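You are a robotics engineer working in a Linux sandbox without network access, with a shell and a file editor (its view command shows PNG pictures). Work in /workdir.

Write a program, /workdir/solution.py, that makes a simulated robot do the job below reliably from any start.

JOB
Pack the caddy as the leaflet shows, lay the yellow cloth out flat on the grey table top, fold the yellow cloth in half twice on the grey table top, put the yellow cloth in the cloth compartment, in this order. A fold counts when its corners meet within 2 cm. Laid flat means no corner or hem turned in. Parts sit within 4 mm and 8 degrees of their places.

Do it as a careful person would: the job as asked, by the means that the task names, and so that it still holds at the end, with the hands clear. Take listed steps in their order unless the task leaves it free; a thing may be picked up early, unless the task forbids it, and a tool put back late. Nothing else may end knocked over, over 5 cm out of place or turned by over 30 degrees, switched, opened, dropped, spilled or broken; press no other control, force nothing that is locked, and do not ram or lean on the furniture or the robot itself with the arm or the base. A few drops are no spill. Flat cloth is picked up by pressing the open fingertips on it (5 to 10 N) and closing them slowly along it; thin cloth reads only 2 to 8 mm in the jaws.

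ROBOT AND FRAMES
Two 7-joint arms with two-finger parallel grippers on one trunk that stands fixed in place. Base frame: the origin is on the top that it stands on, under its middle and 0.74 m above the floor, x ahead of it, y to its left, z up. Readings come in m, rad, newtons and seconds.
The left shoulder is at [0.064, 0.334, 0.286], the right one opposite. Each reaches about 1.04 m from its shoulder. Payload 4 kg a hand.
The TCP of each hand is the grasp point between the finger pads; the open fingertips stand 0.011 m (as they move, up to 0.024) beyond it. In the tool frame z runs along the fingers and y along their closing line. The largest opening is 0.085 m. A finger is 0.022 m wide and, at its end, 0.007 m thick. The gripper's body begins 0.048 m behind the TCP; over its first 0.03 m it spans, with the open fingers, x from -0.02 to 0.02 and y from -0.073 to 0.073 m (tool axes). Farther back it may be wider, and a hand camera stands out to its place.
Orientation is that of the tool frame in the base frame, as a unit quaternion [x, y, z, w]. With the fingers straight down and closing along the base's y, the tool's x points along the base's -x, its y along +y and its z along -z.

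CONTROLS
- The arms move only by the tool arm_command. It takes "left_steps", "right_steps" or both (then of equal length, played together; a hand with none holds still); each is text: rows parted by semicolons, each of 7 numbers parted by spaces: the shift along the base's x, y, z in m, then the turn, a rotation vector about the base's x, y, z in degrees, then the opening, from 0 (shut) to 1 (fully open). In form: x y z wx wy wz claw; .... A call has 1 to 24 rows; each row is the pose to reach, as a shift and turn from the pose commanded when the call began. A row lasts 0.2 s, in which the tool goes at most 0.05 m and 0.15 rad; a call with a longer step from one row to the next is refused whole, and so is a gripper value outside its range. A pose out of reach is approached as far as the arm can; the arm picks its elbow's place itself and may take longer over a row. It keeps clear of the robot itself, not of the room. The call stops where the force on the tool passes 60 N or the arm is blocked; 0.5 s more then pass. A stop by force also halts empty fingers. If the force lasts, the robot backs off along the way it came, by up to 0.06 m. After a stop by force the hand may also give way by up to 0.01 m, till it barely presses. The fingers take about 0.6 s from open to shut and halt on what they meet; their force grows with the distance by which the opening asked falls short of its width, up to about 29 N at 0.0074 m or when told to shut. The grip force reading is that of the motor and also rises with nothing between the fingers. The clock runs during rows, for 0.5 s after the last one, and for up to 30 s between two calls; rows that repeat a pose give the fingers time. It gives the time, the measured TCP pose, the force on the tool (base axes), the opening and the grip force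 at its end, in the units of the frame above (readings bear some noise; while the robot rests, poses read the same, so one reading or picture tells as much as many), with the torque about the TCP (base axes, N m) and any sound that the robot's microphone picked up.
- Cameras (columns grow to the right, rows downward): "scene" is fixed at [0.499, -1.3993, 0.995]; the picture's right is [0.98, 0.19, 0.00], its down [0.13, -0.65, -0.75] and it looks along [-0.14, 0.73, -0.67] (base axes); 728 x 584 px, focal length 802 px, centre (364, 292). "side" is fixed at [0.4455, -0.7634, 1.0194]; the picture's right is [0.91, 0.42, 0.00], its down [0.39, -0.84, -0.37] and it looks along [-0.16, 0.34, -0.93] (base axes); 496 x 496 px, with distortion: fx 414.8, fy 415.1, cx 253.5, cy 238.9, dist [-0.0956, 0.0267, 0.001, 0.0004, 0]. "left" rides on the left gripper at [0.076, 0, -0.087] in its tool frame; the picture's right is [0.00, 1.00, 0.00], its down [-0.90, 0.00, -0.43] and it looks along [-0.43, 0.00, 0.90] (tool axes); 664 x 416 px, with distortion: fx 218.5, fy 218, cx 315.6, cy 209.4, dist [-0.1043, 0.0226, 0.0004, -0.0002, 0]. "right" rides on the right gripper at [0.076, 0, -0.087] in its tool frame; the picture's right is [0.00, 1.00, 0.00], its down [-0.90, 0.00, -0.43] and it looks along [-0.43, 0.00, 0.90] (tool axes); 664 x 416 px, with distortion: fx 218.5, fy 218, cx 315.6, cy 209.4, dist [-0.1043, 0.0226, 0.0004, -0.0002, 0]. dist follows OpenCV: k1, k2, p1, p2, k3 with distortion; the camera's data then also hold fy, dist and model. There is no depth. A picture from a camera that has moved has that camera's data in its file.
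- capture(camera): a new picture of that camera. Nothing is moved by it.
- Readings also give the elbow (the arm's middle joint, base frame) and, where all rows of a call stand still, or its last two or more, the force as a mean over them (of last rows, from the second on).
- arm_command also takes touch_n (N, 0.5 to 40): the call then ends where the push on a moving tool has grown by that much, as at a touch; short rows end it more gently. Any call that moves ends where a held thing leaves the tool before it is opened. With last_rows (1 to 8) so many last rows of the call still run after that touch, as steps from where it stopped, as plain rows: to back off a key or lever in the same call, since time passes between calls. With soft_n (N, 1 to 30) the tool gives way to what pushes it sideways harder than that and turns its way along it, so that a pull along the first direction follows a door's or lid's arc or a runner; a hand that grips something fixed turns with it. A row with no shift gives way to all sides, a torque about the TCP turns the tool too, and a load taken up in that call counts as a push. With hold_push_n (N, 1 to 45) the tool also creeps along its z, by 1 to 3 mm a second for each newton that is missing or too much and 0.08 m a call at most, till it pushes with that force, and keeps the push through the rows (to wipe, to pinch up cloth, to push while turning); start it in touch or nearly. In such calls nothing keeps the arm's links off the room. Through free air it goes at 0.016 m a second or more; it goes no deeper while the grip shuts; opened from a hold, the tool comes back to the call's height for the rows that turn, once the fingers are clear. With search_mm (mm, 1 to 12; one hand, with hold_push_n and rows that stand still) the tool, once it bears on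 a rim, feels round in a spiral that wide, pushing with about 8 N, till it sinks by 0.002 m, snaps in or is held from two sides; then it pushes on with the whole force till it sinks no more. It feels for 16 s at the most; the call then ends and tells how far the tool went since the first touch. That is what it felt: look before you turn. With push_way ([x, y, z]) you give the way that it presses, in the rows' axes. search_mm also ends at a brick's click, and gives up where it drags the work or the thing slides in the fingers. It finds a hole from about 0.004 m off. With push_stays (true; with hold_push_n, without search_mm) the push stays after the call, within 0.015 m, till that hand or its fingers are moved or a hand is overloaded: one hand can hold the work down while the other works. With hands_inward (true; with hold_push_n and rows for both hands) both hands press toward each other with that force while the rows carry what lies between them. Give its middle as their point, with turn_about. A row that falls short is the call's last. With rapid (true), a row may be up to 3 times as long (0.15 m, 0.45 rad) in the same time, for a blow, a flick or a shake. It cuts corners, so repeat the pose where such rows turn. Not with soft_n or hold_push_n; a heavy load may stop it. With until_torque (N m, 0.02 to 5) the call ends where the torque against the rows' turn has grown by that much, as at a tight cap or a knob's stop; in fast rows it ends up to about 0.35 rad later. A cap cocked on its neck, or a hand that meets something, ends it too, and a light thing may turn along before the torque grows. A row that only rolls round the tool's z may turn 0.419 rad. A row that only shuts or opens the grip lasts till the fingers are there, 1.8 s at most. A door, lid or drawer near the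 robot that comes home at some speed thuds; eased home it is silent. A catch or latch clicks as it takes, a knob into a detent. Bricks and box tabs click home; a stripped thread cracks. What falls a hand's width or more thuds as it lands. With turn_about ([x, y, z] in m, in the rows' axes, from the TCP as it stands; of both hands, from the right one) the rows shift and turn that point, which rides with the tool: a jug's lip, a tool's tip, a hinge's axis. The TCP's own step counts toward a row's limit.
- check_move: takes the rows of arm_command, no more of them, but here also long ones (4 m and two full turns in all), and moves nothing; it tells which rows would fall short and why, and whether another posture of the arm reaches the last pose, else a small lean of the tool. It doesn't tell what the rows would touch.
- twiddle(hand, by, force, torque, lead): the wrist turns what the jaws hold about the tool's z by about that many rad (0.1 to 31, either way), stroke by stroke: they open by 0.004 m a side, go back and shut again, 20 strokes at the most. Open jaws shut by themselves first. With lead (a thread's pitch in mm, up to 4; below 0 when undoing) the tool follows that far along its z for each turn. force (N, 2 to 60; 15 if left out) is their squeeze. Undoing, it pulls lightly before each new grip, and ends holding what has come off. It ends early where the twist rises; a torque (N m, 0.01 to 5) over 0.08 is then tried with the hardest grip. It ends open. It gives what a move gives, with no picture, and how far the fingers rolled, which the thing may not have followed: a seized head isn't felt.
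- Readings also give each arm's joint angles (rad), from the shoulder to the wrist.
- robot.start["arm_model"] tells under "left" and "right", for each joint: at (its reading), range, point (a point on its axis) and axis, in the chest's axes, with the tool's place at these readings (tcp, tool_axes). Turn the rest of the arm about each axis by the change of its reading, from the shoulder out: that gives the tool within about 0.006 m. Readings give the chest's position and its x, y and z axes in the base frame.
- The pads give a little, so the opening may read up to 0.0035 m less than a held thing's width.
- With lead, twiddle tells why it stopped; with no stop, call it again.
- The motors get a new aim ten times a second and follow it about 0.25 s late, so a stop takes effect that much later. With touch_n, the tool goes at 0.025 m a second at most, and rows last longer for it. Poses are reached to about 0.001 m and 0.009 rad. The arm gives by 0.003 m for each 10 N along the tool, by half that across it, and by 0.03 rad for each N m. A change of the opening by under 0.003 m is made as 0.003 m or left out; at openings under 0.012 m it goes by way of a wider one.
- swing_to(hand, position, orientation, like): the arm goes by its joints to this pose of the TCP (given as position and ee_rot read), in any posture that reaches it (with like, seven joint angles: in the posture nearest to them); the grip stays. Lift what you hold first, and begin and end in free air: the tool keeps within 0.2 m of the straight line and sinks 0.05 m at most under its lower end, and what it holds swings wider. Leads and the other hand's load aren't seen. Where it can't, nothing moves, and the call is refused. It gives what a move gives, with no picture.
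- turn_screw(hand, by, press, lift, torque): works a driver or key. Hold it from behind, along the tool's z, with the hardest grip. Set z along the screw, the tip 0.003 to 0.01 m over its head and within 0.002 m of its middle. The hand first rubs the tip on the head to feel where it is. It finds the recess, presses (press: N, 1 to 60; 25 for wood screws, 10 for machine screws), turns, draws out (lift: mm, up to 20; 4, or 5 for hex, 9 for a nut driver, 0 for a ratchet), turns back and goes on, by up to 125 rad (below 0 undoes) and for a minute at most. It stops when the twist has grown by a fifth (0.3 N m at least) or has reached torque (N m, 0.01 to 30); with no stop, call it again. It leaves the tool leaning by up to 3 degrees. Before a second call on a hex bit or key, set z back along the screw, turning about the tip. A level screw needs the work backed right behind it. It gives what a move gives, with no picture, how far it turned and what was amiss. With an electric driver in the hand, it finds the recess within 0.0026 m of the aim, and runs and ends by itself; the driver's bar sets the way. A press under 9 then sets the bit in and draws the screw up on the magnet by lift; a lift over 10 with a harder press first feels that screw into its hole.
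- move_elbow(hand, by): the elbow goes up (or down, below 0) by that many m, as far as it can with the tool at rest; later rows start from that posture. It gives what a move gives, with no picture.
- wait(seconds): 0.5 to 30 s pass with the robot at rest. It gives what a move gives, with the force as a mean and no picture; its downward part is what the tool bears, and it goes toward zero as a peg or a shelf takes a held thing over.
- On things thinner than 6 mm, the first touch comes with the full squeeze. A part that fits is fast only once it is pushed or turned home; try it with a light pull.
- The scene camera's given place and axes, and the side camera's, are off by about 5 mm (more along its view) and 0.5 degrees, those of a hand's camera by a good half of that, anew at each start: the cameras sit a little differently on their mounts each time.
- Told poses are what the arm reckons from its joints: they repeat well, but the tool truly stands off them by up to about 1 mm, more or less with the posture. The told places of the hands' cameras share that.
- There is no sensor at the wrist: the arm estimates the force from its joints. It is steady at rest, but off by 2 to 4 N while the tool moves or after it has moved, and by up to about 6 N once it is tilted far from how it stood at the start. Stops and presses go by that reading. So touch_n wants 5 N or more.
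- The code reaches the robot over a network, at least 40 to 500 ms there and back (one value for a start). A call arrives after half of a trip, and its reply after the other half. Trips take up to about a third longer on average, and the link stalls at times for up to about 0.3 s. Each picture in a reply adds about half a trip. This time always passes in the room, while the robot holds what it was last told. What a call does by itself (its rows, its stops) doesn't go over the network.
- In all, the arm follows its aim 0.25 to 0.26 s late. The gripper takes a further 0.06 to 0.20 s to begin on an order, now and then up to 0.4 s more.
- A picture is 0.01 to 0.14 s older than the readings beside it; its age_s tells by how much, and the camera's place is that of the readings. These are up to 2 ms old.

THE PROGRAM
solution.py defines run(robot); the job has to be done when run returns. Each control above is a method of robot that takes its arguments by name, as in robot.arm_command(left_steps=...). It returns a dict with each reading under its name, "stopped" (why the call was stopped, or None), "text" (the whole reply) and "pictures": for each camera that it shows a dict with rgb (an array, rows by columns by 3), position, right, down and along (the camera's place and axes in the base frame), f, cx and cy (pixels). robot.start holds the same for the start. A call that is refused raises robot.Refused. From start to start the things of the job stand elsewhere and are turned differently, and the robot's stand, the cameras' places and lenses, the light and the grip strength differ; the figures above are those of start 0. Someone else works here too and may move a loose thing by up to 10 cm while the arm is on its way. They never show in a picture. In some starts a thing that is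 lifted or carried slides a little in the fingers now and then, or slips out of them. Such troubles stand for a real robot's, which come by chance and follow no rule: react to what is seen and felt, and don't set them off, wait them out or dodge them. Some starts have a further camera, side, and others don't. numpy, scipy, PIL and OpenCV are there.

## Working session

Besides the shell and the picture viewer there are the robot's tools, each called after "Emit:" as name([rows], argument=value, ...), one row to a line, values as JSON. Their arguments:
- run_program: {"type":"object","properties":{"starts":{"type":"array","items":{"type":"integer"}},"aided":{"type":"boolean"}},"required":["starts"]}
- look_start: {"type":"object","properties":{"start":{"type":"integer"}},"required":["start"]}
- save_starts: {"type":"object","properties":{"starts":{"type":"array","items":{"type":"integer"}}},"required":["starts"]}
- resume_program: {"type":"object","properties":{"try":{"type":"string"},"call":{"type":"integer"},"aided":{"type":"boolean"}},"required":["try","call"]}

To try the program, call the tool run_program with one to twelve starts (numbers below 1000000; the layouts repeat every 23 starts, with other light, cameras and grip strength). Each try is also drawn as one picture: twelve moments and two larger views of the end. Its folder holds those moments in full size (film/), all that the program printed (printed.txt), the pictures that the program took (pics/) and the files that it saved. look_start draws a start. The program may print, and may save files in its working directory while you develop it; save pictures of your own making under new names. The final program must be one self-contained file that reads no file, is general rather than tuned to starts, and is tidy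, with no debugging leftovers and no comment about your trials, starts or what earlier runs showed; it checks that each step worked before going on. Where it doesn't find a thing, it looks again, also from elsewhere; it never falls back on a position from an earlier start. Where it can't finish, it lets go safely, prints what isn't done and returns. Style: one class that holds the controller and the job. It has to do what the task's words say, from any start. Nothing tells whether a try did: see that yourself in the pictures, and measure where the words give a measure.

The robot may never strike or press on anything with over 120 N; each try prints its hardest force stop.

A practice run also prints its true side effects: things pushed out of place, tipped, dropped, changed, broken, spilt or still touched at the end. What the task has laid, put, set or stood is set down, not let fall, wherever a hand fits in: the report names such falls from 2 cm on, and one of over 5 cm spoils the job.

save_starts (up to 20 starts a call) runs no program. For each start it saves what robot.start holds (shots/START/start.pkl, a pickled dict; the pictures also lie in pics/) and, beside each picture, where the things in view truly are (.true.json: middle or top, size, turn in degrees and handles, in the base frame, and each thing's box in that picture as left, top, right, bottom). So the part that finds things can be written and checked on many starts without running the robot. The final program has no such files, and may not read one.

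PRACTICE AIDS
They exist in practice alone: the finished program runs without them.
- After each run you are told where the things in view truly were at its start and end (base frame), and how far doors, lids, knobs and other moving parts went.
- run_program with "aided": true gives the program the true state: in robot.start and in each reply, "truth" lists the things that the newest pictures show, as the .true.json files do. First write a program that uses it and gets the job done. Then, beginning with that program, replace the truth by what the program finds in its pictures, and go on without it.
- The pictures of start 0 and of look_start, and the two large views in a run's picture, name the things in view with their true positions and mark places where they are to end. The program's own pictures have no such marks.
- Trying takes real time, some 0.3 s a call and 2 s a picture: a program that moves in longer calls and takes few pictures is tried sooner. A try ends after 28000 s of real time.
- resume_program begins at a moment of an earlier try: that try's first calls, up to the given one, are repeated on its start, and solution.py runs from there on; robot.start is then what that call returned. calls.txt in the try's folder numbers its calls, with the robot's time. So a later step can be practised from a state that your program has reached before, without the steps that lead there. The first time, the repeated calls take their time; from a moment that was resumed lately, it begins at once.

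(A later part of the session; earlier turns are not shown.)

```bash
cd /workdir; cp -r src src_bak_074; cat t30.py; cat aid.py; cat dry_all.sh; sed -n 1,400p src/d_sight.py
```

```text
"""t30.py cols size run/start:tag,tag ... : rectified top views of the cloth"""
import sys,pickle,cv2,numpy as np
from core import *
cols,size=int(sys.argv[1]),int(sys.argv[2]); T=[]
def proj(p,P):
    P=P-p['position']; z=P@p['along']; x=(P@p['right'])/z; y=(P@p['down'])/z
    k1,k2,p1,p2,k3=p.get('dist',[0]*5); r=x*x+y*y; g=1+k1*r+k2*r*r
    return p['cx']+p['f']*x*g,p['cy']+p.get('fy',p['f'])*y*g
for a in sys.argv[3:]:
    r,tags=a.split(':'); S=pickle.load(open('runs/'+r.replace('/','_start')+'/shots.pkl','rb'))
    for t in tags.split(','):
        s=[s for s in S if s['tag']==t][-1]; c=[t for t in s['truth'] if t['name']=='yellow cloth'][0]; C=np.array(c['own_corners'])
        m=np.array(c['centre'][:2]); e=C[1,:2]-C[0,:2]; e=unit(e); u=np.linspace(-.17,.17,size)
        G=m+u[None,:,None]*e-u[:,None,None]*across(e); U,V=proj(s['pic'],level(G,.002))
        im=cv2.remap(np.ascontiguousarray(s['pic']['rgb']),U.astype(np.float32),V.astype(np.float32),cv2.INTER_CUBIC)
        for k,q in enumerate(C):
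            x=int(((q[:2]-m)@e+.17)/.34*size); y=int((.17-(q[:2]-m)@across(e))/.34*size); cv2.circle(im,(x,y),2,(255,0,0),-1); cv2.putText(im,f'{q[2]*1000:.0f}',(x+3,y+12 if y<size/2 else y-5),0,.4,(0,0,255),1)
        cv2.putText(im,r+' '+t,(3,12),0,.42,(255,0,0),1); T.append(im)
while len(T)%cols: T.append(T[0]*0)
cv2.imwrite('v/a.png',np.vstack([np.hstack(T[i:i+cols]) for i in range(0,len(T),cols)])[...,::-1])
"""dev subclass: logging, truth"""
import sys, time, pickle, traceback
from core import *
import core
np.set_printoptions(precision=3,suppress=True,linewidth=200)
class Tap:
    def __init__(s,robot,job): s._r=robot; s._j=job; s.start=robot.start; s.Refused=robot.Refused; s.n=0
    def __getattr__(s,k):
        f=getattr(s._r,k)
        def g(**kw):
            t=time.time(); r=f(**kw); s.n+=1; j=s._j
            if 'truth' in r and k=='capture': j.truth.update({a['name']:a for a in r['truth']})
            if k=='capture':
                c=kw['camera']; j.shots.append(dict(cam=c,tag=j.tag,pic=r['pictures'][c],truth=r.get('truth'),n=s.n,mount=j.mount.get(c,np.zeros(6)).copy(),read={a:b for a,b in j.state.items() if a not in('pictures','truth','arm_model','text')},marks=[]))
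                cl={a['name']:a for a in r.get('truth') or []}.get('yellow cloth')
                j.log(f'[{s.n}] cap {len(j.shots)-1} {c} {j.tag}',cl and (cl['own_corners'],cl['lies_open']) or '')
            elif 'left_position' in r:
                for h in HANDS:
                    if h+'_steps' in kw or kw.get('hand')==h:
                        j.log(f"[{s.n}] {k[:5] if k!='arm_command' else ''} t={r['time']:.0f} rt={time.time()-t:.0f} {h[0]} n={kw.get(h+'_steps','').count(';')+1} p={r[h+'_position']} F={r[h+'_wrist_force']} w={r[h+'_width']} g={r[h+'_grip_force']} q={np.round(r[h+'_joint angles'],1).tolist()} ev={(r[h+'_elbow'][0]+r[h+'_elbow'][1])*.707:.2f} {str(r['stopped'] or '')[:100]}")
            return r
        return g
class Dev(Job):
    def __init__(s,robot):
        s.LOG=open('log.txt','w'); s.shots=[]; s.tag=''; s.truth={a['name']:a for a in robot.start.get('truth') or []}
        st=dict(robot.start)
        if 'arm_model' not in st:
            S=pickle.load(open('/workdir/shots/1/start.pkl','rb')); st['arm_model']=S['arm_model']; st['chest position']=S['chest position']
        t=Tap(robot,s); t.start=st
        Job.__init__(s,t)
        for h in HANDS:
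            if st[h+'_grip_force']>8: s.opening[h]=0.0
    def log(s,*a): print(*a,file=s.LOG,flush=True)
    def note(s,*a): s.log('##',*a)
    def cap(s,c,tag): s.tag=tag; v=s.look(c); s.tag=''; return v
    def own(s): return np.array(s.truth['yellow cloth']['own_corners'])[:,:2]
    def dump(s): pickle.dump(s.shots,open('shots.pkl','wb'))
def main(robot,job,cls=Dev):
    d=cls(robot)
    try: job(d)
    except Exception: traceback.print_exc()
    d.dump()
def true_room(d,T):
    l=T['leaflet']; ex=heading(np.radians(l['yaw'])); c=np.array(l['centre'][:2])-ex*.21-across(ex)*.0965
    d.leaflet=np.r_[c,np.radians(l['yaw'])]
    cd=T['optics caddy']; d.caddy=np.array([*cd['centre'][:2],np.radians(cd['yaw'])])
def layout(k):
    import json
    T={}
    for c in('scene','left','right','side'):
        for t in json.load(open(f'/workdir/shots/{k%23}/pics/000_{c}.true.json'))['things']: T[t['name']]=t
    return T
def my_start():
    import os,re
    return int(re.search(r'start(\d+)',os.getcwd()).group(1))
f(){ for k in $@; do echo $k $(HOOK=/tmp/h.py timeout 100 python3 dryrun.py $k $(((k*17+${Y:-0})%90)) .23 0.0 2>&1 | tr '\n' ' ' | sed -E 's/\| [-0-9, ]*(max 0 )?//g; s/w20(,20)? (lying 0.00 )?z [50,]*//g; s/sides.*z 50 50 50 50//; s/K -?[0-9].*max 0//; s/S[0-9]+ [0-9,]* 1.00//g; s/V . packed 0s ..//; s/\[[0-9]+\]//g; s/97g1//g; s/ ok//g; s/end 0s//; s/flat S.//'); done; }
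f 0 2 4 6 8 10 12 14 16 18 20 22 > /tmp/d1.txt & f 1 3 5 7 9 11 13 15 17 19 21 > /tmp/d2.txt; wait; cut -c1-${W:-400} /tmp/d1.txt /tmp/d2.txt

    # ---- Cameras ----

    def look(self, camera="right"):
        return self.view_of(self.robot.capture(camera=camera)["pictures"][camera], camera)

    def view_of(self, picture, camera):
        """A picture with its camera's data as arrays."""
        view = {"rgb": np.asarray(picture["rgb"]), "camera": camera, "evidence": {},
                "origin": np.array(picture["position"], float),
                "axes": Rotation.from_matrix(
                    np.array([picture[key] for key in ("right", "down", "along")]).T).as_matrix(),
                "focal": np.array([picture["f"], picture.get("fy", picture["f"])]),
                "centre": np.array([picture["cx"], picture["cy"]]),
                "lens": np.array(picture.get("dist", [0] * 5), float)}
        view["free"] = self.past_fingers(view, camera)
        if camera not in self.grey:
            self.grey[camera] = self.table_grey(view)
        smooth = cv2.GaussianBlur(view["rgb"].astype(np.float32), (0, 0), 0.7)
        view["hsv"] = cv2.cvtColor(smooth / self.grey[camera], cv2.COLOR_RGB2HSV)
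        return view

    def past_fingers(self, view, hand):
        """The pixels of a hand's picture that its own gripper leaves free."""
        half, reach = self.width(hand) / 2, tip_reach(self.width(hand))
        sections = [(0.012, half - 0.001, half + 0.009, reach + 0.001),
                    (0.013, half - 0.001, half + 0.016, reach - 0.04),
                    (0.021, half * 0.6 - 0.008, half * 0.7 + 0.036, -0.045),
                    (0.032, -0.001, 0.075, -0.075)]
        turn = Rotation.from_quat(self.state[hand + "_ee_rot"])
        free = np.ones(view["rgb"].shape[:2], np.uint8)
        for side, pair in itertools.product((1, -1), zip(sections, sections[1:])):
            corners = [(sign * x, side * y, z) for x, *ys, z in pair for y in ys for sign in (1, -1)]
            pixels = self.project(view, self.state[hand + "_position"] + turn.apply(corners))
            cv2.fillConvexPoly(free, cv2.convexHull(pixels.astype(np.int32)), 0)
        free[int(0.83 * len(free)):] = 0
        return cv2.erode(free, np.ones((5, 5), np.uint8)).astype(np.float32)

    def table_grey(self, view):
        """The colour that the grey table has in a picture taken from above it."""
        height, width = view["free"].shape
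        middle = view["rgb"][height // 8:height // 2, width // 5:-width // 5].reshape(-1, 3).astype(np.float32)
        return np.median(middle[np.ptp(middle, axis=1) < 0.25 * middle.max(1)], 0)

    def evidence(self, view, colour):
        """For each pixel, from -1 to 1, how well it shows a colour; 0 where the gripper hides it."""
        if colour not in view["evidence"]:
            hue, saturation, value = cv2.split(view["hsv"])
            if colour == "dark":
                lead = np.minimum((0.6 - value) * 6, (0.4 - saturation) * 10)
            elif colour == "white":     # in its own shade, white is as grey as the table
                lead = np.minimum(np.maximum((value - 1.15) * 5, np.minimum((value - 0.7) * 4, 0) - 0.15),
                                  (0.25 - saturation) * 10)
            elif colour == "foam":
                lead = np.minimum(np.minimum(0.72 - value, value - 0.3), 0.2 - saturation) * 12
            else:
                wanted, tolerance, usual = COLOURS[colour]
                off = (hue - wanted + 180) % 360 - 180
                if wanted < 60:     # glare that fills the red channel turns warm colours yellower
                    off = np.where(view["rgb"][..., 0] > 245, off - np.clip(off, 0, 8), off)
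                off = np.abs(off)
                lead = np.minimum((saturation / usual - 0.5) * 4, (1 - off / tolerance) * 4)
                lead = np.minimum(lead, (value - 0.2) * 10)
            if colour == "glass":               # the lens may mirror a lamp
                lead = np.maximum(lead, np.minimum((value - 1.1) * 4, 0.2))
            if colour in ("green", "teal"):     # close the white lettering on the labels
                lead = cv2.morphologyEx(lead, cv2.MORPH_CLOSE, np.ones((7, 7), np.uint8))
            view["evidence"][colour] = np.clip(lead, -1, 1).astype(np.float32) * view["free"]
        return view["evidence"][colour]

    def eye(self, view):
        """Where a view was taken from, corrected for how the camera sits on its mount."""
        mount = self.mount.get(view["camera"], np.zeros(6))
        return (view["origin"] + view["axes"] @ mount[:3],
                view["axes"] @ Rotation.from_rotvec(mount[3:]).as_matrix())

    def project(self, view, points):
        origin, axes = self.eye(view)
        local = (np.asarray(points, float) - origin) @ axes
        depth = np.maximum(local[..., 2], 1e-6)
        x, y = np.clip(local[..., 0] / depth, -3, 3), np.clip(local[..., 1] / depth, -3, 3)
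        k1, k2, p1, p2, k3 = view["lens"]
        r2 = x * x + y * y
        gain = 1 + r2 * (k1 + r2 * (k2 + r2 * k3))
        bent = np.stack([x * gain + 2 * p1 * x * y + p2 * (r2 + 2 * x * x),
                         y * gain + p1 * (r2 + 2 * y * y) + 2 * p2 * x * y], -1)
        return bent * view["focal"] + view["centre"]

    def cast(self, view, pixels, height):
        """Where the rays through pixels meet a level plane."""
        origin, axes = self.eye(view)
        bent = (np.asarray(pixels, float).reshape(-1, 1, 2) - view["centre"]) / view["focal"]
        flat = cv2.undistortPointsIter(bent, np.eye(3), view["lens"], None, None,
                                       (cv2.TERM_CRITERIA_COUNT, 25, 0))[:, 0]
        rays = np.c_[flat, np.ones(len(flat))] @ axes.T
        return origin[:2] + rays[:, :2] * (height - origin[2]) / np.minimum(rays[:, 2:], -1e-3)

    def sample(self, view, image, points):
        """An image's values where a grid of points falls in it; zero outside."""
        pixels = self.project(view, points).astype(np.float32)
        return cv2.remap(image, pixels[..., 0], pixels[..., 1], cv2.INTER_LINEAR)

    def viewpoint(self, hand, target, height, yaw):
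        """The pose from which a hand's camera has a spot on the table in the clear part of its picture."""
        place = np.asarray(target) + heading(yaw) * (0.076 - 0.14 * (height + 0.087))
        return self.unwound(hand, [*place, height, yaw, 0, 0, 0 if self.held else OPEN])
```

```bash
cd /workdir; cat src/e_room.py; sed -n 1,110p src/f_pack.py; for s in 41 42 43 47 48; do echo == $s; head -c 900 runs/063_start$s/log.txt; done
```

```text
    # ---- Leaflet and caddy ----

    def find_leaflet(self, views, near=None):
        """Place the leaflet by the lower and left edges of its face. Tells whether it was seen."""
        along = np.linspace(0.01, 0.4, 14)
        slope = np.linspace(0.01, 0.16, 10)

        def rim(inset):
            spots = np.r_[np.c_[along, np.full(14, inset)], np.c_[np.full(10, inset), slope]]
            rise = np.maximum(spots[:, 1], 0)
            return np.c_[spots[:, 0], spots[:, 1] - rise * (1 - np.sin(LEAFLET_LEAN)),
                         rise * np.cos(LEAFLET_LEAN)]

        spots = np.r_[rim(0.007), rim(-0.007)]
        signs = np.repeat((1, -1), len(spots) // 2) / len(spots)

        def score(frames):
            axes = heading(frames[:, 2]).T[:, None]
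            flat = frames[:, None, :2] + spots[:, :1] * axes + spots[:, 1:2] * axes[..., ::-1] * (-1, 1)
            points = np.dstack([flat, np.broadcast_to(spots[:, 2], flat.shape[:2])])
            return sum(self.sample(view, self.evidence(view, "paper"), points) @ signs for view in views)

        if near is None:
            shifts = np.array(list(itertools.product(np.arange(-0.5, 0.2, 0.008), np.arange(0.06, 0.36, 0.008))))
            corners = placed(np.array([*self.caddy[:2], WALL[0] - np.pi / 2]), shifts)
            frames = [level(corners, WALL[0] - np.pi / 2 + turn) for turn in np.arange(-0.3, 0.31, 0.04)]
            near = np.concatenate(frames)[np.concatenate([score(group) for group in frames]).argmax()]
        frame, value = climb(lambda trial: score(trial[None])[0], near, (0.004, 0.004, 0.02), 2)
        if value > 0.3:
            self.leaflet = frame
        return value > 0.3

    def room_distance(self, points):
        """How far points are from the leaning leaflet and from the wall behind it."""
        edge = heading(self.leaflet[2])
        offset, height = points[..., :2] - self.leaflet[:2], points[..., 2]
        along, back = offset @ edge, offset @ across(edge)
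        beyond = np.stack([
            np.maximum(-along, along - LEAFLET_SIZE[0]),
            np.maximum(height * np.sin(LEAFLET_LEAN) - back * np.cos(LEAFLET_LEAN),
                       back - LEAFLET_SIZE[1]),
            height - LEAFLET_SIZE[2]], -1)
        return np.minimum(from_box(beyond) - 0.005, WALL[1] - points[..., :2] @ heading(WALL[0]))

    def in_caddy(self, points):
        """Points on the table in the caddy's own axes."""
        axis = heading(self.caddy[2])
        return (points - self.caddy[:2]) @ np.c_[axis, across(axis)]

    def seat(self, name, frame=None):
        """Where a part's foot is once it is packed."""
        return level(placed(self.caddy if frame is None else frame, PARTS[name].hole[:2]), CADDY_FLOOR)

    def parts_over_caddy(self, held, frame=None):
        return [*held, *((name, self.seat(name, frame), UP) for name in self.packed)]

    def match_caddy(self, view, held, middle, reach, yaws, cell):
        """The caddy's frame that best fits the blue and the foam in a picture, and the share that fits."""
        half = int(0.21 / cell)
        span = np.arange(-half - int(reach / cell), half + int(reach / cell) + 1) * cell
        grid = np.dstack(np.meshgrid(span, span, indexing="ij"))
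        shown = 1 - self.covered(view, self.parts_over_caddy(held))
        *maps, visible = (self.sample(view, image * shown, level(grid + middle, FOAM_TOP)) for image in (
            self.evidence(view, "blue"), self.evidence(view, "foam"), view["free"]))
        window = grid[len(span) // 2 - half:len(span) // 2 + half + 1,
                      len(span) // 2 - half:len(span) // 2 + half + 1]
        best = (-np.inf, None)
        for yaw in yaws:
            local = window @ np.c_[heading(yaw), across(heading(yaw))]
            beyond = (np.abs(local) - CADDY_SIZE[:2] / 2).max(-1)
            foam = (beyond < -0.004) & (local[..., 0] > FOAM_FROM)
            holes = np.any([np.linalg.norm(local - part.hole[:2], axis=-1) < part.hole[2]
                            for part in PARTS.values()], 0)
            ring = (beyond > 0) & (beyond < 0.02)
            patterns = [1.0 * ((beyond < 0) & ~foam) - ring - (foam & ~holes),
                        1.0 * (foam & ~holes) - 0.5 * (foam & holes)]
            weight = np.abs(patterns).sum(0)
            blue, grey, seen = (cv2.matchTemplate(image, pattern.astype(np.float32), cv2.TM_CCORR)
                                for image, pattern in zip((*maps, visible), (*patterns, weight)))
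            fit = (blue + grey) / (seen + 0.1 * weight.sum())
            if fit.max() > best[0]:
                shift = (np.array(np.unravel_index(fit.argmax(), fit.shape)) - len(fit) // 2) * cell
                best = fit.max(), np.array([*(middle + shift), yaw])
        return best[1], best[0]

    def find_caddy(self, view, held=()):
        """The caddy's frame to a few mm, or None: first where it stood, then all over the picture."""
        frame, share = self.caddy, 0
        if frame is not None:
            frame, share = self.match_caddy(view, held, frame[:2], 0.012, frame[2] + np.arange(-2, 3) * 0.02, 0.002)
        if share < 0.55:
            middle = self.cast(view, view["centre"], 0)[0] if self.caddy is None else self.caddy[:2]
            rough, _ = self.match_caddy(view, held, middle, 0.3, np.radians(np.arange(0, 360, 5)), 0.006)
            frame, share = self.match_caddy(view, held, rough[:2], 0.012, rough[2] + np.arange(-3, 4) * 0.02, 0.002)
        return frame if share > 0.4 else None

    def hole_rims(self, view, frame, reach, hidden):
        """Pixels on the rims of the empty holes, with each one's hole."""
        image = cv2.GaussianBlur(np.log(view["rgb"].astype(np.float32) + 12), (0, 0), 0.7)
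        offsets = np.arange(-reach, reach, 0.0002)
        found = []
        for name, part in PARTS.items():
            if name in self.packed:
                continue
            rays = circle(36)[:, None] * (part.hole[2] + offsets)[:, None]
            points = level(placed(frame, part.hole[:2] + rays), FOAM_TOP)
            slopes = np.linalg.norm(
                ndimage.gaussian_filter1d(self.sample(view, image, points), 2, 1, order=1), axis=2)
            seen = self.sample(view, view["free"] * (1 - hidden), points).min(1) > 0.99
            for ray, slope in zip(points[seen], slopes[seen]):
                before, here, after = slope[:-2], slope[1:-1], slope[2:]
                peaks = np.flatnonzero((here > before) & (here >= after) & (here > 0.45 * slope.max()))
                if len(peaks):
                    k = peaks[-1]
                    share = 0.5 * (before[k] - after[k]) / (before[k] - 2 * here[k] + after[k])
                    found.append([*self.project(view, ray[k + 1] + share * (ray[1] - ray[0])), *part.hole])
        return np.reshape(found, (-1, 5))

    def rim_errors(self, view, frame, rims):
        spots = self.cast(view, rims[:, :2], FOAM_TOP)
        return np.linalg.norm(spots - placed(frame, rims[:, 2:4]), axis=1) - rims[:, 4]

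    def gauge_caddy(self, view, held=(), tolerance=0.0006):
        """The caddy's frame from the rims of its empty holes, and those rims; None if they don't show."""
        frame = rough = self.find_caddy(view, held)
        if frame is None:
            return None, None
        hidden = self.covered(view, self.parts_over_caddy(held, frame))
        for reach in (0.004, 0.0014 + tolerance):
            rims = self.hole_rims(view, frame, reach, hidden)
            if len(rims) < 14:
                return None, None
            frame = optimize.least_squares(
                lambda trial: np.r_[self.rim_errors(view, trial, rims), (trial - rough) * (0.05, 0.05, 0.02)],
                frame, loss="soft_l1", f_scale=tolerance / 2, x_scale=(1, 1, 10)).x
        sharp = np.abs(self.rim_errors(view, frame, rims)) < tolerance
        return (frame, rims[sharp]) if sharp.mean() > 0.6 else (None, None)

    def calibrate(self, views):
        """Find how the right camera sits on its mount from views of the holes from several sides."""
        def errors(values):
            self.mount["right"] = values[3:]
            return np.concatenate([self.rim_errors(view, values[:3], rims) for view, rims in sightings]
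                                  + [values[3:] * np.repeat((0.7, 0.45), 3)])

        for tolerance in (0.004, 0.0012, 0.0006):
            sightings = [(view, self.gauge_caddy(view, tolerance=tolerance)[1]) for view in views]
            sightings = [(view, rims) for view, rims in sightings if rims is not None]
            if len(sightings) < 3:
                return False
            values = optimize.least_squares(errors, np.r_[self.caddy, self.mount["right"]], x_scale="jac").x
            self.caddy, spread = values[:3], np.median(np.abs(errors(values)))
        return spread < 0.0004

    # ---- Looking round ----

    def lookouts(self):
        """Pictures of the table from one place after another."""
        table = np.array([0, 0, WALL[0] - np.pi / 2])
        for along, toward, facing in LOOKOUTS:
            pose = self.viewpoint("right", placed(table, (along, toward)), LOOK_HEIGHT, table[2] + np.radians(facing))
            if self.travel({"right": pose}):
                yield self.look()

    def views_round(self, spot, height):
        """Pictures of a spot from one side after another."""
        for turn in (225, 135, 45, 315, 180, 90):
            poses = [self.viewpoint("right", spot, height + lift, np.radians(turn)) for lift in (0, 0.03, 0.06, 0.1)]
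            pose = next((pose for pose in poses if self.margin({"right": pose[None]}) > 0.02), None)
            if pose is not None and self.travel({"right": pose}):
                yield self.look()

    def survey(self):
        """Find the caddy, the leaflet and the parts, and learn how the right camera sits."""
        self.rise(HANDS, LOOK_HEIGHT)
        self.travel({hand: self.home(hand) for hand in HANDS})
        views = []
        for view in self.lookouts():
            views.append(view)
            if self.caddy is None:
                self.caddy = self.find_caddy(view)
            if self.caddy is not None and len(views) > 1 and self.find_leaflet(views):
                break
        else:
            raise Unfinished("the caddy and the leaflet were not found")
        for view in views[::-1]:
            self.note_parts(view)
        self.cloth = np.concatenate([self.cloth_spots(view) for view in views])
        close = []
        for view in self.views_round(placed(self.caddy, (0.095, 0)), 0.14):
            close.append(view)
            if len(close) >= 4 and self.calibrate(close):
                return
        if not self.calibrate(close):
            raise Unfinished("the caddy's holes could not be made out")

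    def cloth_spots(self, view):
        """Spots on the table that a picture shows the cloth on."""
        mask = cv2.erode((self.evidence(view, "yellow") > 0.5).astype(np.uint8), np.ones((5, 5), np.uint8))
        pixels = np.argwhere(mask[::4, ::4])[:, ::-1] * 4
        return self.cast(view, pixels, 0.005) if len(pixels) else np.zeros((0, 2))

    def follow_caddy(self, view):
        frame = self.find_caddy(view)
        if frame is not None and np.linalg.norm(frame[:2] - self.caddy[:2]) > 0.008:
            self.caddy = frame

    def search_fallen(self, name, spot):
        """Look round a spot for a part that has fallen. Tells whether it was found."""
        for _ in range(3):
            views = list(itertools.islice(self.views_round(spot, 0.17), 3))
            if len(views) < 2:
                return False
            self.follow_caddy(views[-1])
            sighting = self.find_fallen(views, name, spot)
            if sighting is None:
                return False
            self.parts[name] = sighting[:2]
            if np.linalg.norm(sighting.foot[:2] - spot) < 0.09:
                break
            spot = sighting.foot[:2]
        foot, axis = self.parts[name]
        if abs(axis[2]) > 0.975:
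            plumb = UP * np.sign(axis[2])
            self.parts[name] = foot + (axis - plumb) * PARTS[name].height / 2, plumb
        self.fallen[name] = foot[:2]
        return True

    def search_part(self, name):
        """Look for a part where it was, then all over the table. Tells whether it was found."""
        pose = self.pose("right")
        pose[[2, 6]] = max(pose[2], 0.2), OPEN
        self.move({"right": pose})
        if name not in self.fallen:
            for view in itertools.chain([self.look()], self.lookouts()):
                self.follow_caddy(view)
                if name in self.note_parts(view):
                    return True
            self.fallen[name] = pose[:2]
        spots = [self.fallen[name] + 0.2 * way for way in np.r_[[(0, 0)], circle(6)]]
        return any(self.search_fallen(name, spot) for spot in spots if self.on_table(spot))

    # ---- Packing ----

    def grip_pose(self, name, stance, yaw, pitch, opening):
        """The pose in which the right hand takes hold of a part with a given foot and axis."""
        part = PARTS[name]
        foot, axis = stance
        lying = abs(axis[2]) < 0.5
        depth = min(part.radius - 0.003, 0.012) if lying else 0.004
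        along = part.tips + 0.004 if axis[2] > -0.5 else min(part.height - part.tips, 0.012)
        point = foot + axis * along - depth * (UP + level(heading(yaw), 0) * np.tan(pitch))
        if lying:
            point[:2] += heading(yaw) * np.sin(pitch) * np.tan(abs(pitch)) * FINGER_WIDTH / 2
        pose = tip_pose(point, yaw, heading(yaw) * pitch, part.width)
        pose[6] = opening
        return self.unwound("right", pose)

    def best_pose(self, poses, skip, needed=-0.008):
        """Of poses for the right hand the one with the most room, also on the way down to it, or None."""
        slack = np.min([self.slack("right", raised(poses, lift), skip) for lift in (0, 0.05, 0.11)], 0)
        worth = (np.minimum(slack, 0.012) + 0.1 * np.minimum(slack, 0.04)
                 - 0.012 * np.linalg.norm(poses[:, 4:6], axis=1)
== 41
[1]  t=1 rt=1 l n=3 p=[0.5414, -0.0507, 0.3597] F=[0.0, 1.3, -0.2] w=0.0851 g=0.1 q=[0.7, 0.9, -0.1, 0.4, 0.1, 1.9, 2.5] ev=0.32 
[1]  t=1 rt=1 r n=3 p=[0.4293, -0.6172, 0.3607] F=[0.5, -0.9, 0.8] w=0.0851 g=0.1 q=[-0.4, 0.4, 0.3, 1.2, -0.1, 1.6, -2.4] ev=-0.14 
[2]  t=5 rt=4 l n=18 p=[0.2994, 0.1662, 0.3599] F=[0.7, -0.1, -0.4] w=0.0851 g=0.0 q=[0.7, -0.1, 0.1, 1.7, 0.0, 1.5, 0.8] ev=0.28 
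[2]  t=5 rt=4 r n=18 p=[0.3473, -0.373, 0.3594] F=[-0.7, -0.3, -0.2] w=0.0851 g=0.0 q=[-0.2, -0.1, -0.0, 1.7, -0.0, 1.4, -0.8] ev=-0.21 
[3]  t=8 rt=4 r n=12 p=[0.4269, -0.451, 0.3597] F=[-0.8, -1.1, 0.7] w=0.0851 g=0.0 q=[-0.2, 0.2, 0.1, 1.5, -0.0, 1.5, -2.0] ev=-0.16 
[4] cap 0 right  ([[0.1, -0.208, 0.001], [0.162, -0.25, 0.001], [0.322, -0.246, 0.001], [0.185, -0.284, 0.001]], 0.21)
[5]  t=12 rt=4 r n=14 p=[0.2865, -0.1176, 0.36] F=[-0.1, -0.6, 0.8] w=0.0851 g=0.1 q=[0.3, 0.0, -0.4, 1.7, -0.0, 1.5== 42
[1]  t=1 rt=2 l n=3 p=[0.3741, -0.0371, 0.3612] F=[-0.6, -0.4, -0.7] w=0.0851 g=0.1 q=[0.7, 0.4, -0.2, 1.2, 0.1, 1.6, 2.2] ev=0.29 
[1]  t=1 rt=2 r n=3 p=[0.2106, -0.7805, 0.3599] F=[1.2, 1.1, 0.5] w=0.0851 g=0.1 q=[-1.0, 0.4, 0.4, 1.2, -0.2, 1.6, -1.8] ev=-0.23 
[2]  t=6 rt=4 l n=18 p=[0.2996, 0.1669, 0.3585] F=[0.1, -0.8, 0.5] w=0.0851 g=0.1 q=[0.6, -0.1, -0.0, 1.7, 0.0, 1.4, 0.8] ev=0.28 
[2]  t=6 rt=4 r n=18 p=[0.3467, -0.3737, 0.3599] F=[-0.1, -0.7, -0.7] w=0.0851 g=0.1 q=[-0.3, -0.0, -0.1, 1.7, -0.0, 1.5, -0.8] ev=-0.21 
[3]  t=9 rt=4 r n=12 p=[0.4268, -0.4503, 0.3601] F=[1.7, -0.7, 0.6] w=0.0851 g=0.0 q=[-0.4, 0.2, -0.1, 1.5, 0.0, 1.5, -2.0] ev=-0.17 
[4] cap 0 right  ([[0.027, -0.143, 0.001], [0.1, -0.183, 0.001], [0.237, -0.195, 0.001], [0.096, -0.242, 0.001]], 0.22)
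[5]  t=13 rt=4 r n=14 p=[0.2874, -0.1172, 0.3598] F=[-0.6, 1.3, -0.4] w=0.0851 g=0.0 q=[0.2, 0.0, -0.6, 1.7, 0.0,== 43
[1]  t=1 rt=2 l n=3 p=[0.3725, -0.0552, 0.3603] F=[-0.1, 0.6, 1.1] w=0.0853 g=0.0 q=[0.9, 0.4, 0.1, 1.1, -0.0, 1.6, 2.3] ev=0.25 
[1]  t=1 rt=2 r n=3 p=[0.4359, -0.5325, 0.3599] F=[-0.5, -1.3, 0.0] w=0.0853 g=0.1 q=[-0.0, 0.3, 0.7, 1.4, -0.2, 1.5, -2.5] ev=-0.11 
[2]  t=5 rt=5 l n=18 p=[0.2985, 0.1662, 0.3598] F=[-2.6, -1.3, -0.4] w=0.0853 g=0.0 q=[0.9, -0.1, 0.3, 1.7, 0.0, 1.5, 0.8] ev=0.28 
[2]  t=5 rt=5 r n=18 p=[0.3463, -0.3732, 0.3597] F=[-1.3, -0.4, 0.0] w=0.0853 g=0.1 q=[0.2, -0.1, 0.3, 1.8, 0.0, 1.5, -0.9] ev=-0.21 
[3]  t=8 rt=4 r n=12 p=[0.4274, -0.4506, 0.3603] F=[-2.3, 0.4, -0.9] w=0.0853 g=0.0 q=[0.0, 0.2, 0.5, 1.5, -0.1, 1.5, -2.0] ev=-0.14 
[4] cap 0 right  ([[0.052, -0.116, 0.001], [0.128, -0.157, 0.001], [0.271, -0.132, 0.001], [0.133, -0.204, 0.001]], 0.24)
[5]  t=12 rt=4 r n=14 p=[0.287, -0.1181, 0.3601] F=[-1.8, -0.8, -2.4] w=0.0853 g=0.1 q=[0.6, 0.0, -0.1, 1.7, -0.0,== 47
[1]  t=1 rt=1 l n=3 p=[0.3751, -0.0351, 0.3602] F=[-0.4, 0.0, -1.4] w=0.0852 g=0.0 q=[0.9, 0.4, 0.0, 1.2, -0.0, 1.6, 2.3] ev=0.27 
[1]  t=1 rt=1 r n=3 p=[0.431, -0.617, 0.3603] F=[2.0, 0.1, 0.4] w=0.0852 g=0.0 q=[-0.5, 0.4, 0.3, 1.2, -0.1, 1.6, -2.4] ev=-0.15 
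[2]  t=6 rt=5 l n=18 p=[0.2992, 0.1666, 0.3598] F=[-0.5, -0.2, -0.4] w=0.0852 g=0.0 q=[0.8, -0.1, 0.2, 1.7, 0.0, 1.5, 0.8] ev=0.28 
[2]  t=6 rt=5 r n=18 p=[0.347, -0.3732, 0.3596] F=[1.3, -1.4, 1.5] w=0.0852 g=0.1 q=[-0.2, -0.0, -0.1, 1.7, -0.0, 1.5, -0.8] ev=-0.21 
[3]  t=9 rt=4 r n=12 p=[0.4272, -0.4503, 0.3601] F=[0.5, -1.1, 1.3] w=0.0852 g=0.1 q=[-0.3, 0.2, 0.1, 1.5, -0.0, 1.5, -2.0] ev=-0.16 
[4] cap 0 right  ([[0.109, -0.147, 0.001], [0.204, -0.171, 0.001], [0.333, -0.166, 0.001], [0.2, -0.229, 0.001]], 0.21)
[5]  t=12 rt=4 r n=14 p=[0.2867, -0.1177, 0.3601] F=[1.2, -3.5, 1.3] w=0.0852 g=0.1 q=[0.3, 0.0, -0.4, 1.7, 0.0, 1.4, == 48
[1]  t=1 rt=1 l n=2 p=[0.543, -0.0178, 0.3595] F=[0.5, -0.2, -0.1] w=0.0853 g=0.1 q=[0.6, 0.8, -0.0, 0.6, 0.0, 1.8, 2.5] ev=0.33 
[1]  t=1 rt=1 r n=2 p=[0.4582, -0.5964, 0.3598] F=[2.4, -1.1, 0.8] w=0.0853 g=0.0 q=[-0.3, 0.4, 0.4, 1.2, -0.2, 1.6, -2.4] ev=-0.12 
[2]  t=5 rt=4 l n=18 p=[0.2997, 0.1665, 0.3603] F=[1.1, -0.6, 1.8] w=0.0853 g=0.1 q=[0.7, -0.1, 0.1, 1.7, 0.0, 1.5, 0.8] ev=0.28 
[2]  t=5 rt=4 r n=18 p=[0.3465, -0.3729, 0.3601] F=[2.0, 0.0, 0.8] w=0.0853 g=0.1 q=[-0.1, -0.1, 0.1, 1.7, 0.0, 1.5, -0.8] ev=-0.21 
[3]  t=8 rt=4 r n=12 p=[0.4274, -0.4511, 0.3597] F=[0.4, 0.6, -0.5] w=0.0853 g=0.0 q=[-0.2, 0.2, 0.2, 1.5, -0.0, 1.5, -2.0] ev=-0.15 
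[4] cap 0 right  ([[0.008, -0.116, 0.001], [0.103, -0.154, 0.011], [0.208, -0.211, 0.001], [0.091, -0.271, 0.001]], 0.23)
[5]  t=12 rt=4 r n=14 p=[0.2866, -0.1177, 0.3604] F=[1.7, -0.9, -0.7] w=0.0853 g=0.0 q=[0.4, 0.0, -0.3, 1.7, 0.0, 1.5,
```

```bash
cd /workdir; for s in 41 42 43 47 48; do echo == $s; cat runs/063_start$s/printed.txt | head -c 1300; done; python3 t30.py 6 250 063/48:S17,S18,S19,S20,S21,S22 063/47:S25,S26,S27,S28,S29,S30 063/43:S22,S23,S24 063/42:S4,S5,S6 063/41:S19,S20,S21,S22,S23,S24
```

```text
== 41
V 2  21a 29A 58A 84A 97g5
flat[102] S4 sides 280 281 280 277 z 9 4 4 1 >17
f1[113]278s m15 p 0.0 0.1 MISS | S6 283,277,280,264 1.00 BAD 94g12> 95g8P9 97g6
flat[150] S9 sides 274 283 279 284 z 8 4 2 3 >8
f1[159]378s m22 p 0.0 0.1 w20,16 lying 0.00 z 51,53 | -43,-1,10 -66,-12,8 | 4,-3,1 4,-8,15  | S11 283,143,290,138 1.00 ok >-49
f2[193]449s m9 p 0.1 0.3 w101,40 lying 0.00 z 62,79 | 1,-5,4 -1,5,1 -11,-5,18 0,2,15 max 14 | 1,-6,3 -1,6,1 -5,0,8 2,3,2 max 12  | S13 146,143,147,146 0.99 ok
 b[216] 12 p0.0,0.0 w85 z 88,3,12,80 -> 145 -> 124 S14 K 128,-10,11 49,80,26 90,38,9 108,-30,7 | 166,129,121,176 in -5
 24a 26a 38A 31A 70A 84A 88g29> 88g28s 89g22s 89g25sNot done: lay out, fold and stow the cloth (time cap).
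 end 901s
== 42
V 0  22a 26A 42A 38A 72A 73A 71A 88A 92g22s 94g12P15 95g12P11 95g12s 96g10s 96g11A 97g9> 96g14P20 97g10P8 97g10s 97g11A 98g14s 99g10s 99g9
flat[293] S21 sides 273 272 285 276 z 1 1 1 1 >4
f1[302]739s m11 p 0.0 0.0 w20,20 lying 0.00 z 48,46 | -42,13,4 -55,0,5 | 19,8,6 0,-4,5  | S23 292,135,280,148 0.99 ok
U1 m3 z 90,1,2,69 S24 0.98 287,275,286,280
 98g11> 98g10s 98g8
flat[375] S27 sides 276 274 275 276 z 1 1 2 8 >9Not done: lay out, fold and stow the cloth (time cap).
 end 906s
== 43
V 1  24a 26a 40A 56A 90g39> 93g23s 95g8X10 97g4
flat[107] S7 sides 280 279 286 278 z 2 7 1 4 >-17
f1[116]264s m14 p 0.0 0.0 w19,19 lying 0.00 z 45,49 | -54,-7,9 -57,-3,5 | -1,-7,12 -5,-11,2  | S9 288,140,288,140 1.00 ok >62
f2[151]337s m0 p 0.2 0.1 w19,27 lying 0.00 z 57,14 MISS | S11 141,275,143,283 0.99 ok
f2[166]370s m8 p 0.2 0.2 w24,32 lying 0.00 z 68,35 | -2,-2,2 2,2,1 -28,-1,27 -66,-26,34 max 72 | 1,0,1 -1,0,1 12,1,5 14,-6,7 max 17  | S12 145,147,142,143 1.00 ok
 c[190] 17 >0 p0.0,0.0 w41 z 74,67,68,83 -> 12 -> 14 S14 K 113,11,7 102,9,7 99,10,7 110,7,7 | 151,145,141,146 in 8
 d[222] 14 p0.0,0.0 w24 z 43,42,8,54 -> 78 -> 80 S15 K 91,-5,7 28,-2,7 42,-64,9 96,-5,7 | 156,178,139,160 in -11
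 30a 39A 52A 53A 54a 52A 69A 66A 66ANot done: lay out, fold and stow the cloth (time cap).
 end 894s
== 47
V 2  21A 47A 95g9> 94g12X11 97g7s 97g7
flat[83] S5 sides 273 285 284 277 z 7 1 1 1 >4
f1[92]224s m13 p 0.0 0.0 w16,16 lying 0.00 z 53,37 | -64,7,8 -56,-16,3 | -6,-2,2 5,-20,14  | S7 291,138,281,144 0.99 ok
U1 m5 z 67,1,1,83 S8 0.86 313,154,283,287
 86A 96g13> 94g17s 95g14P12 98g12s 98g9
flat[189] S14 sides 280 281 280 272 z 15 1 1 1 >13
f1[198]447s m31 p 0.1 0.0 w20,12 lying 0.00 z 60,54 | -49,-11,16 -61,6,4 | -3,-9,2 -28,-7,16  | S16 290,142,286,142 1.00 ok
U1 m13 z 68,3,1,81 S17 0.96 287,275,285,269
 96g9> 96g9P7 97g8s 98g5
flat[273] S21 sides 275 281 281 278 z 12 1 1 1 >9
f1[282]625s m31 p 0.1 0.0 w20,20 lying 0.00 z 58,48 | -44,0,20 -47,-3,3 | -2,2,1 -9,-13,18  | S23 290,141,290,141 0.99 ok
U1 m16 z 71,67,1,82 S24 0.57 291,219,264,197
 57A 79A 77A 94g52> 92g52s 93g50sNot done: lay out, fold and stow the cloth (time cap).
 end 905s
== 48
V 0  22a 40A 79A 94g13> 92g16P29 91g15X16 89g16X23 94g10P18 97g7X8 98g4
flat[139] S9 sides 284 285 283 281 z 1 3 1 1
f1[139]347s m11 p 0.0 0.1 w20,20 lying 0.00 z 46,48 | -45,-2,10 -40,5,6 | 0,-16,3 25,-4,4  | S10 275,131,293,151 1.00 BAD
U1 m1 z 66,68,68,1 S11 0.57 258,238,289,200
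 57A 43A 38a 42A 72A 82A 83A 84A 82A 83A 77ANot done: lay out, fold and stow the cloth (time cap).
 end 892s
```

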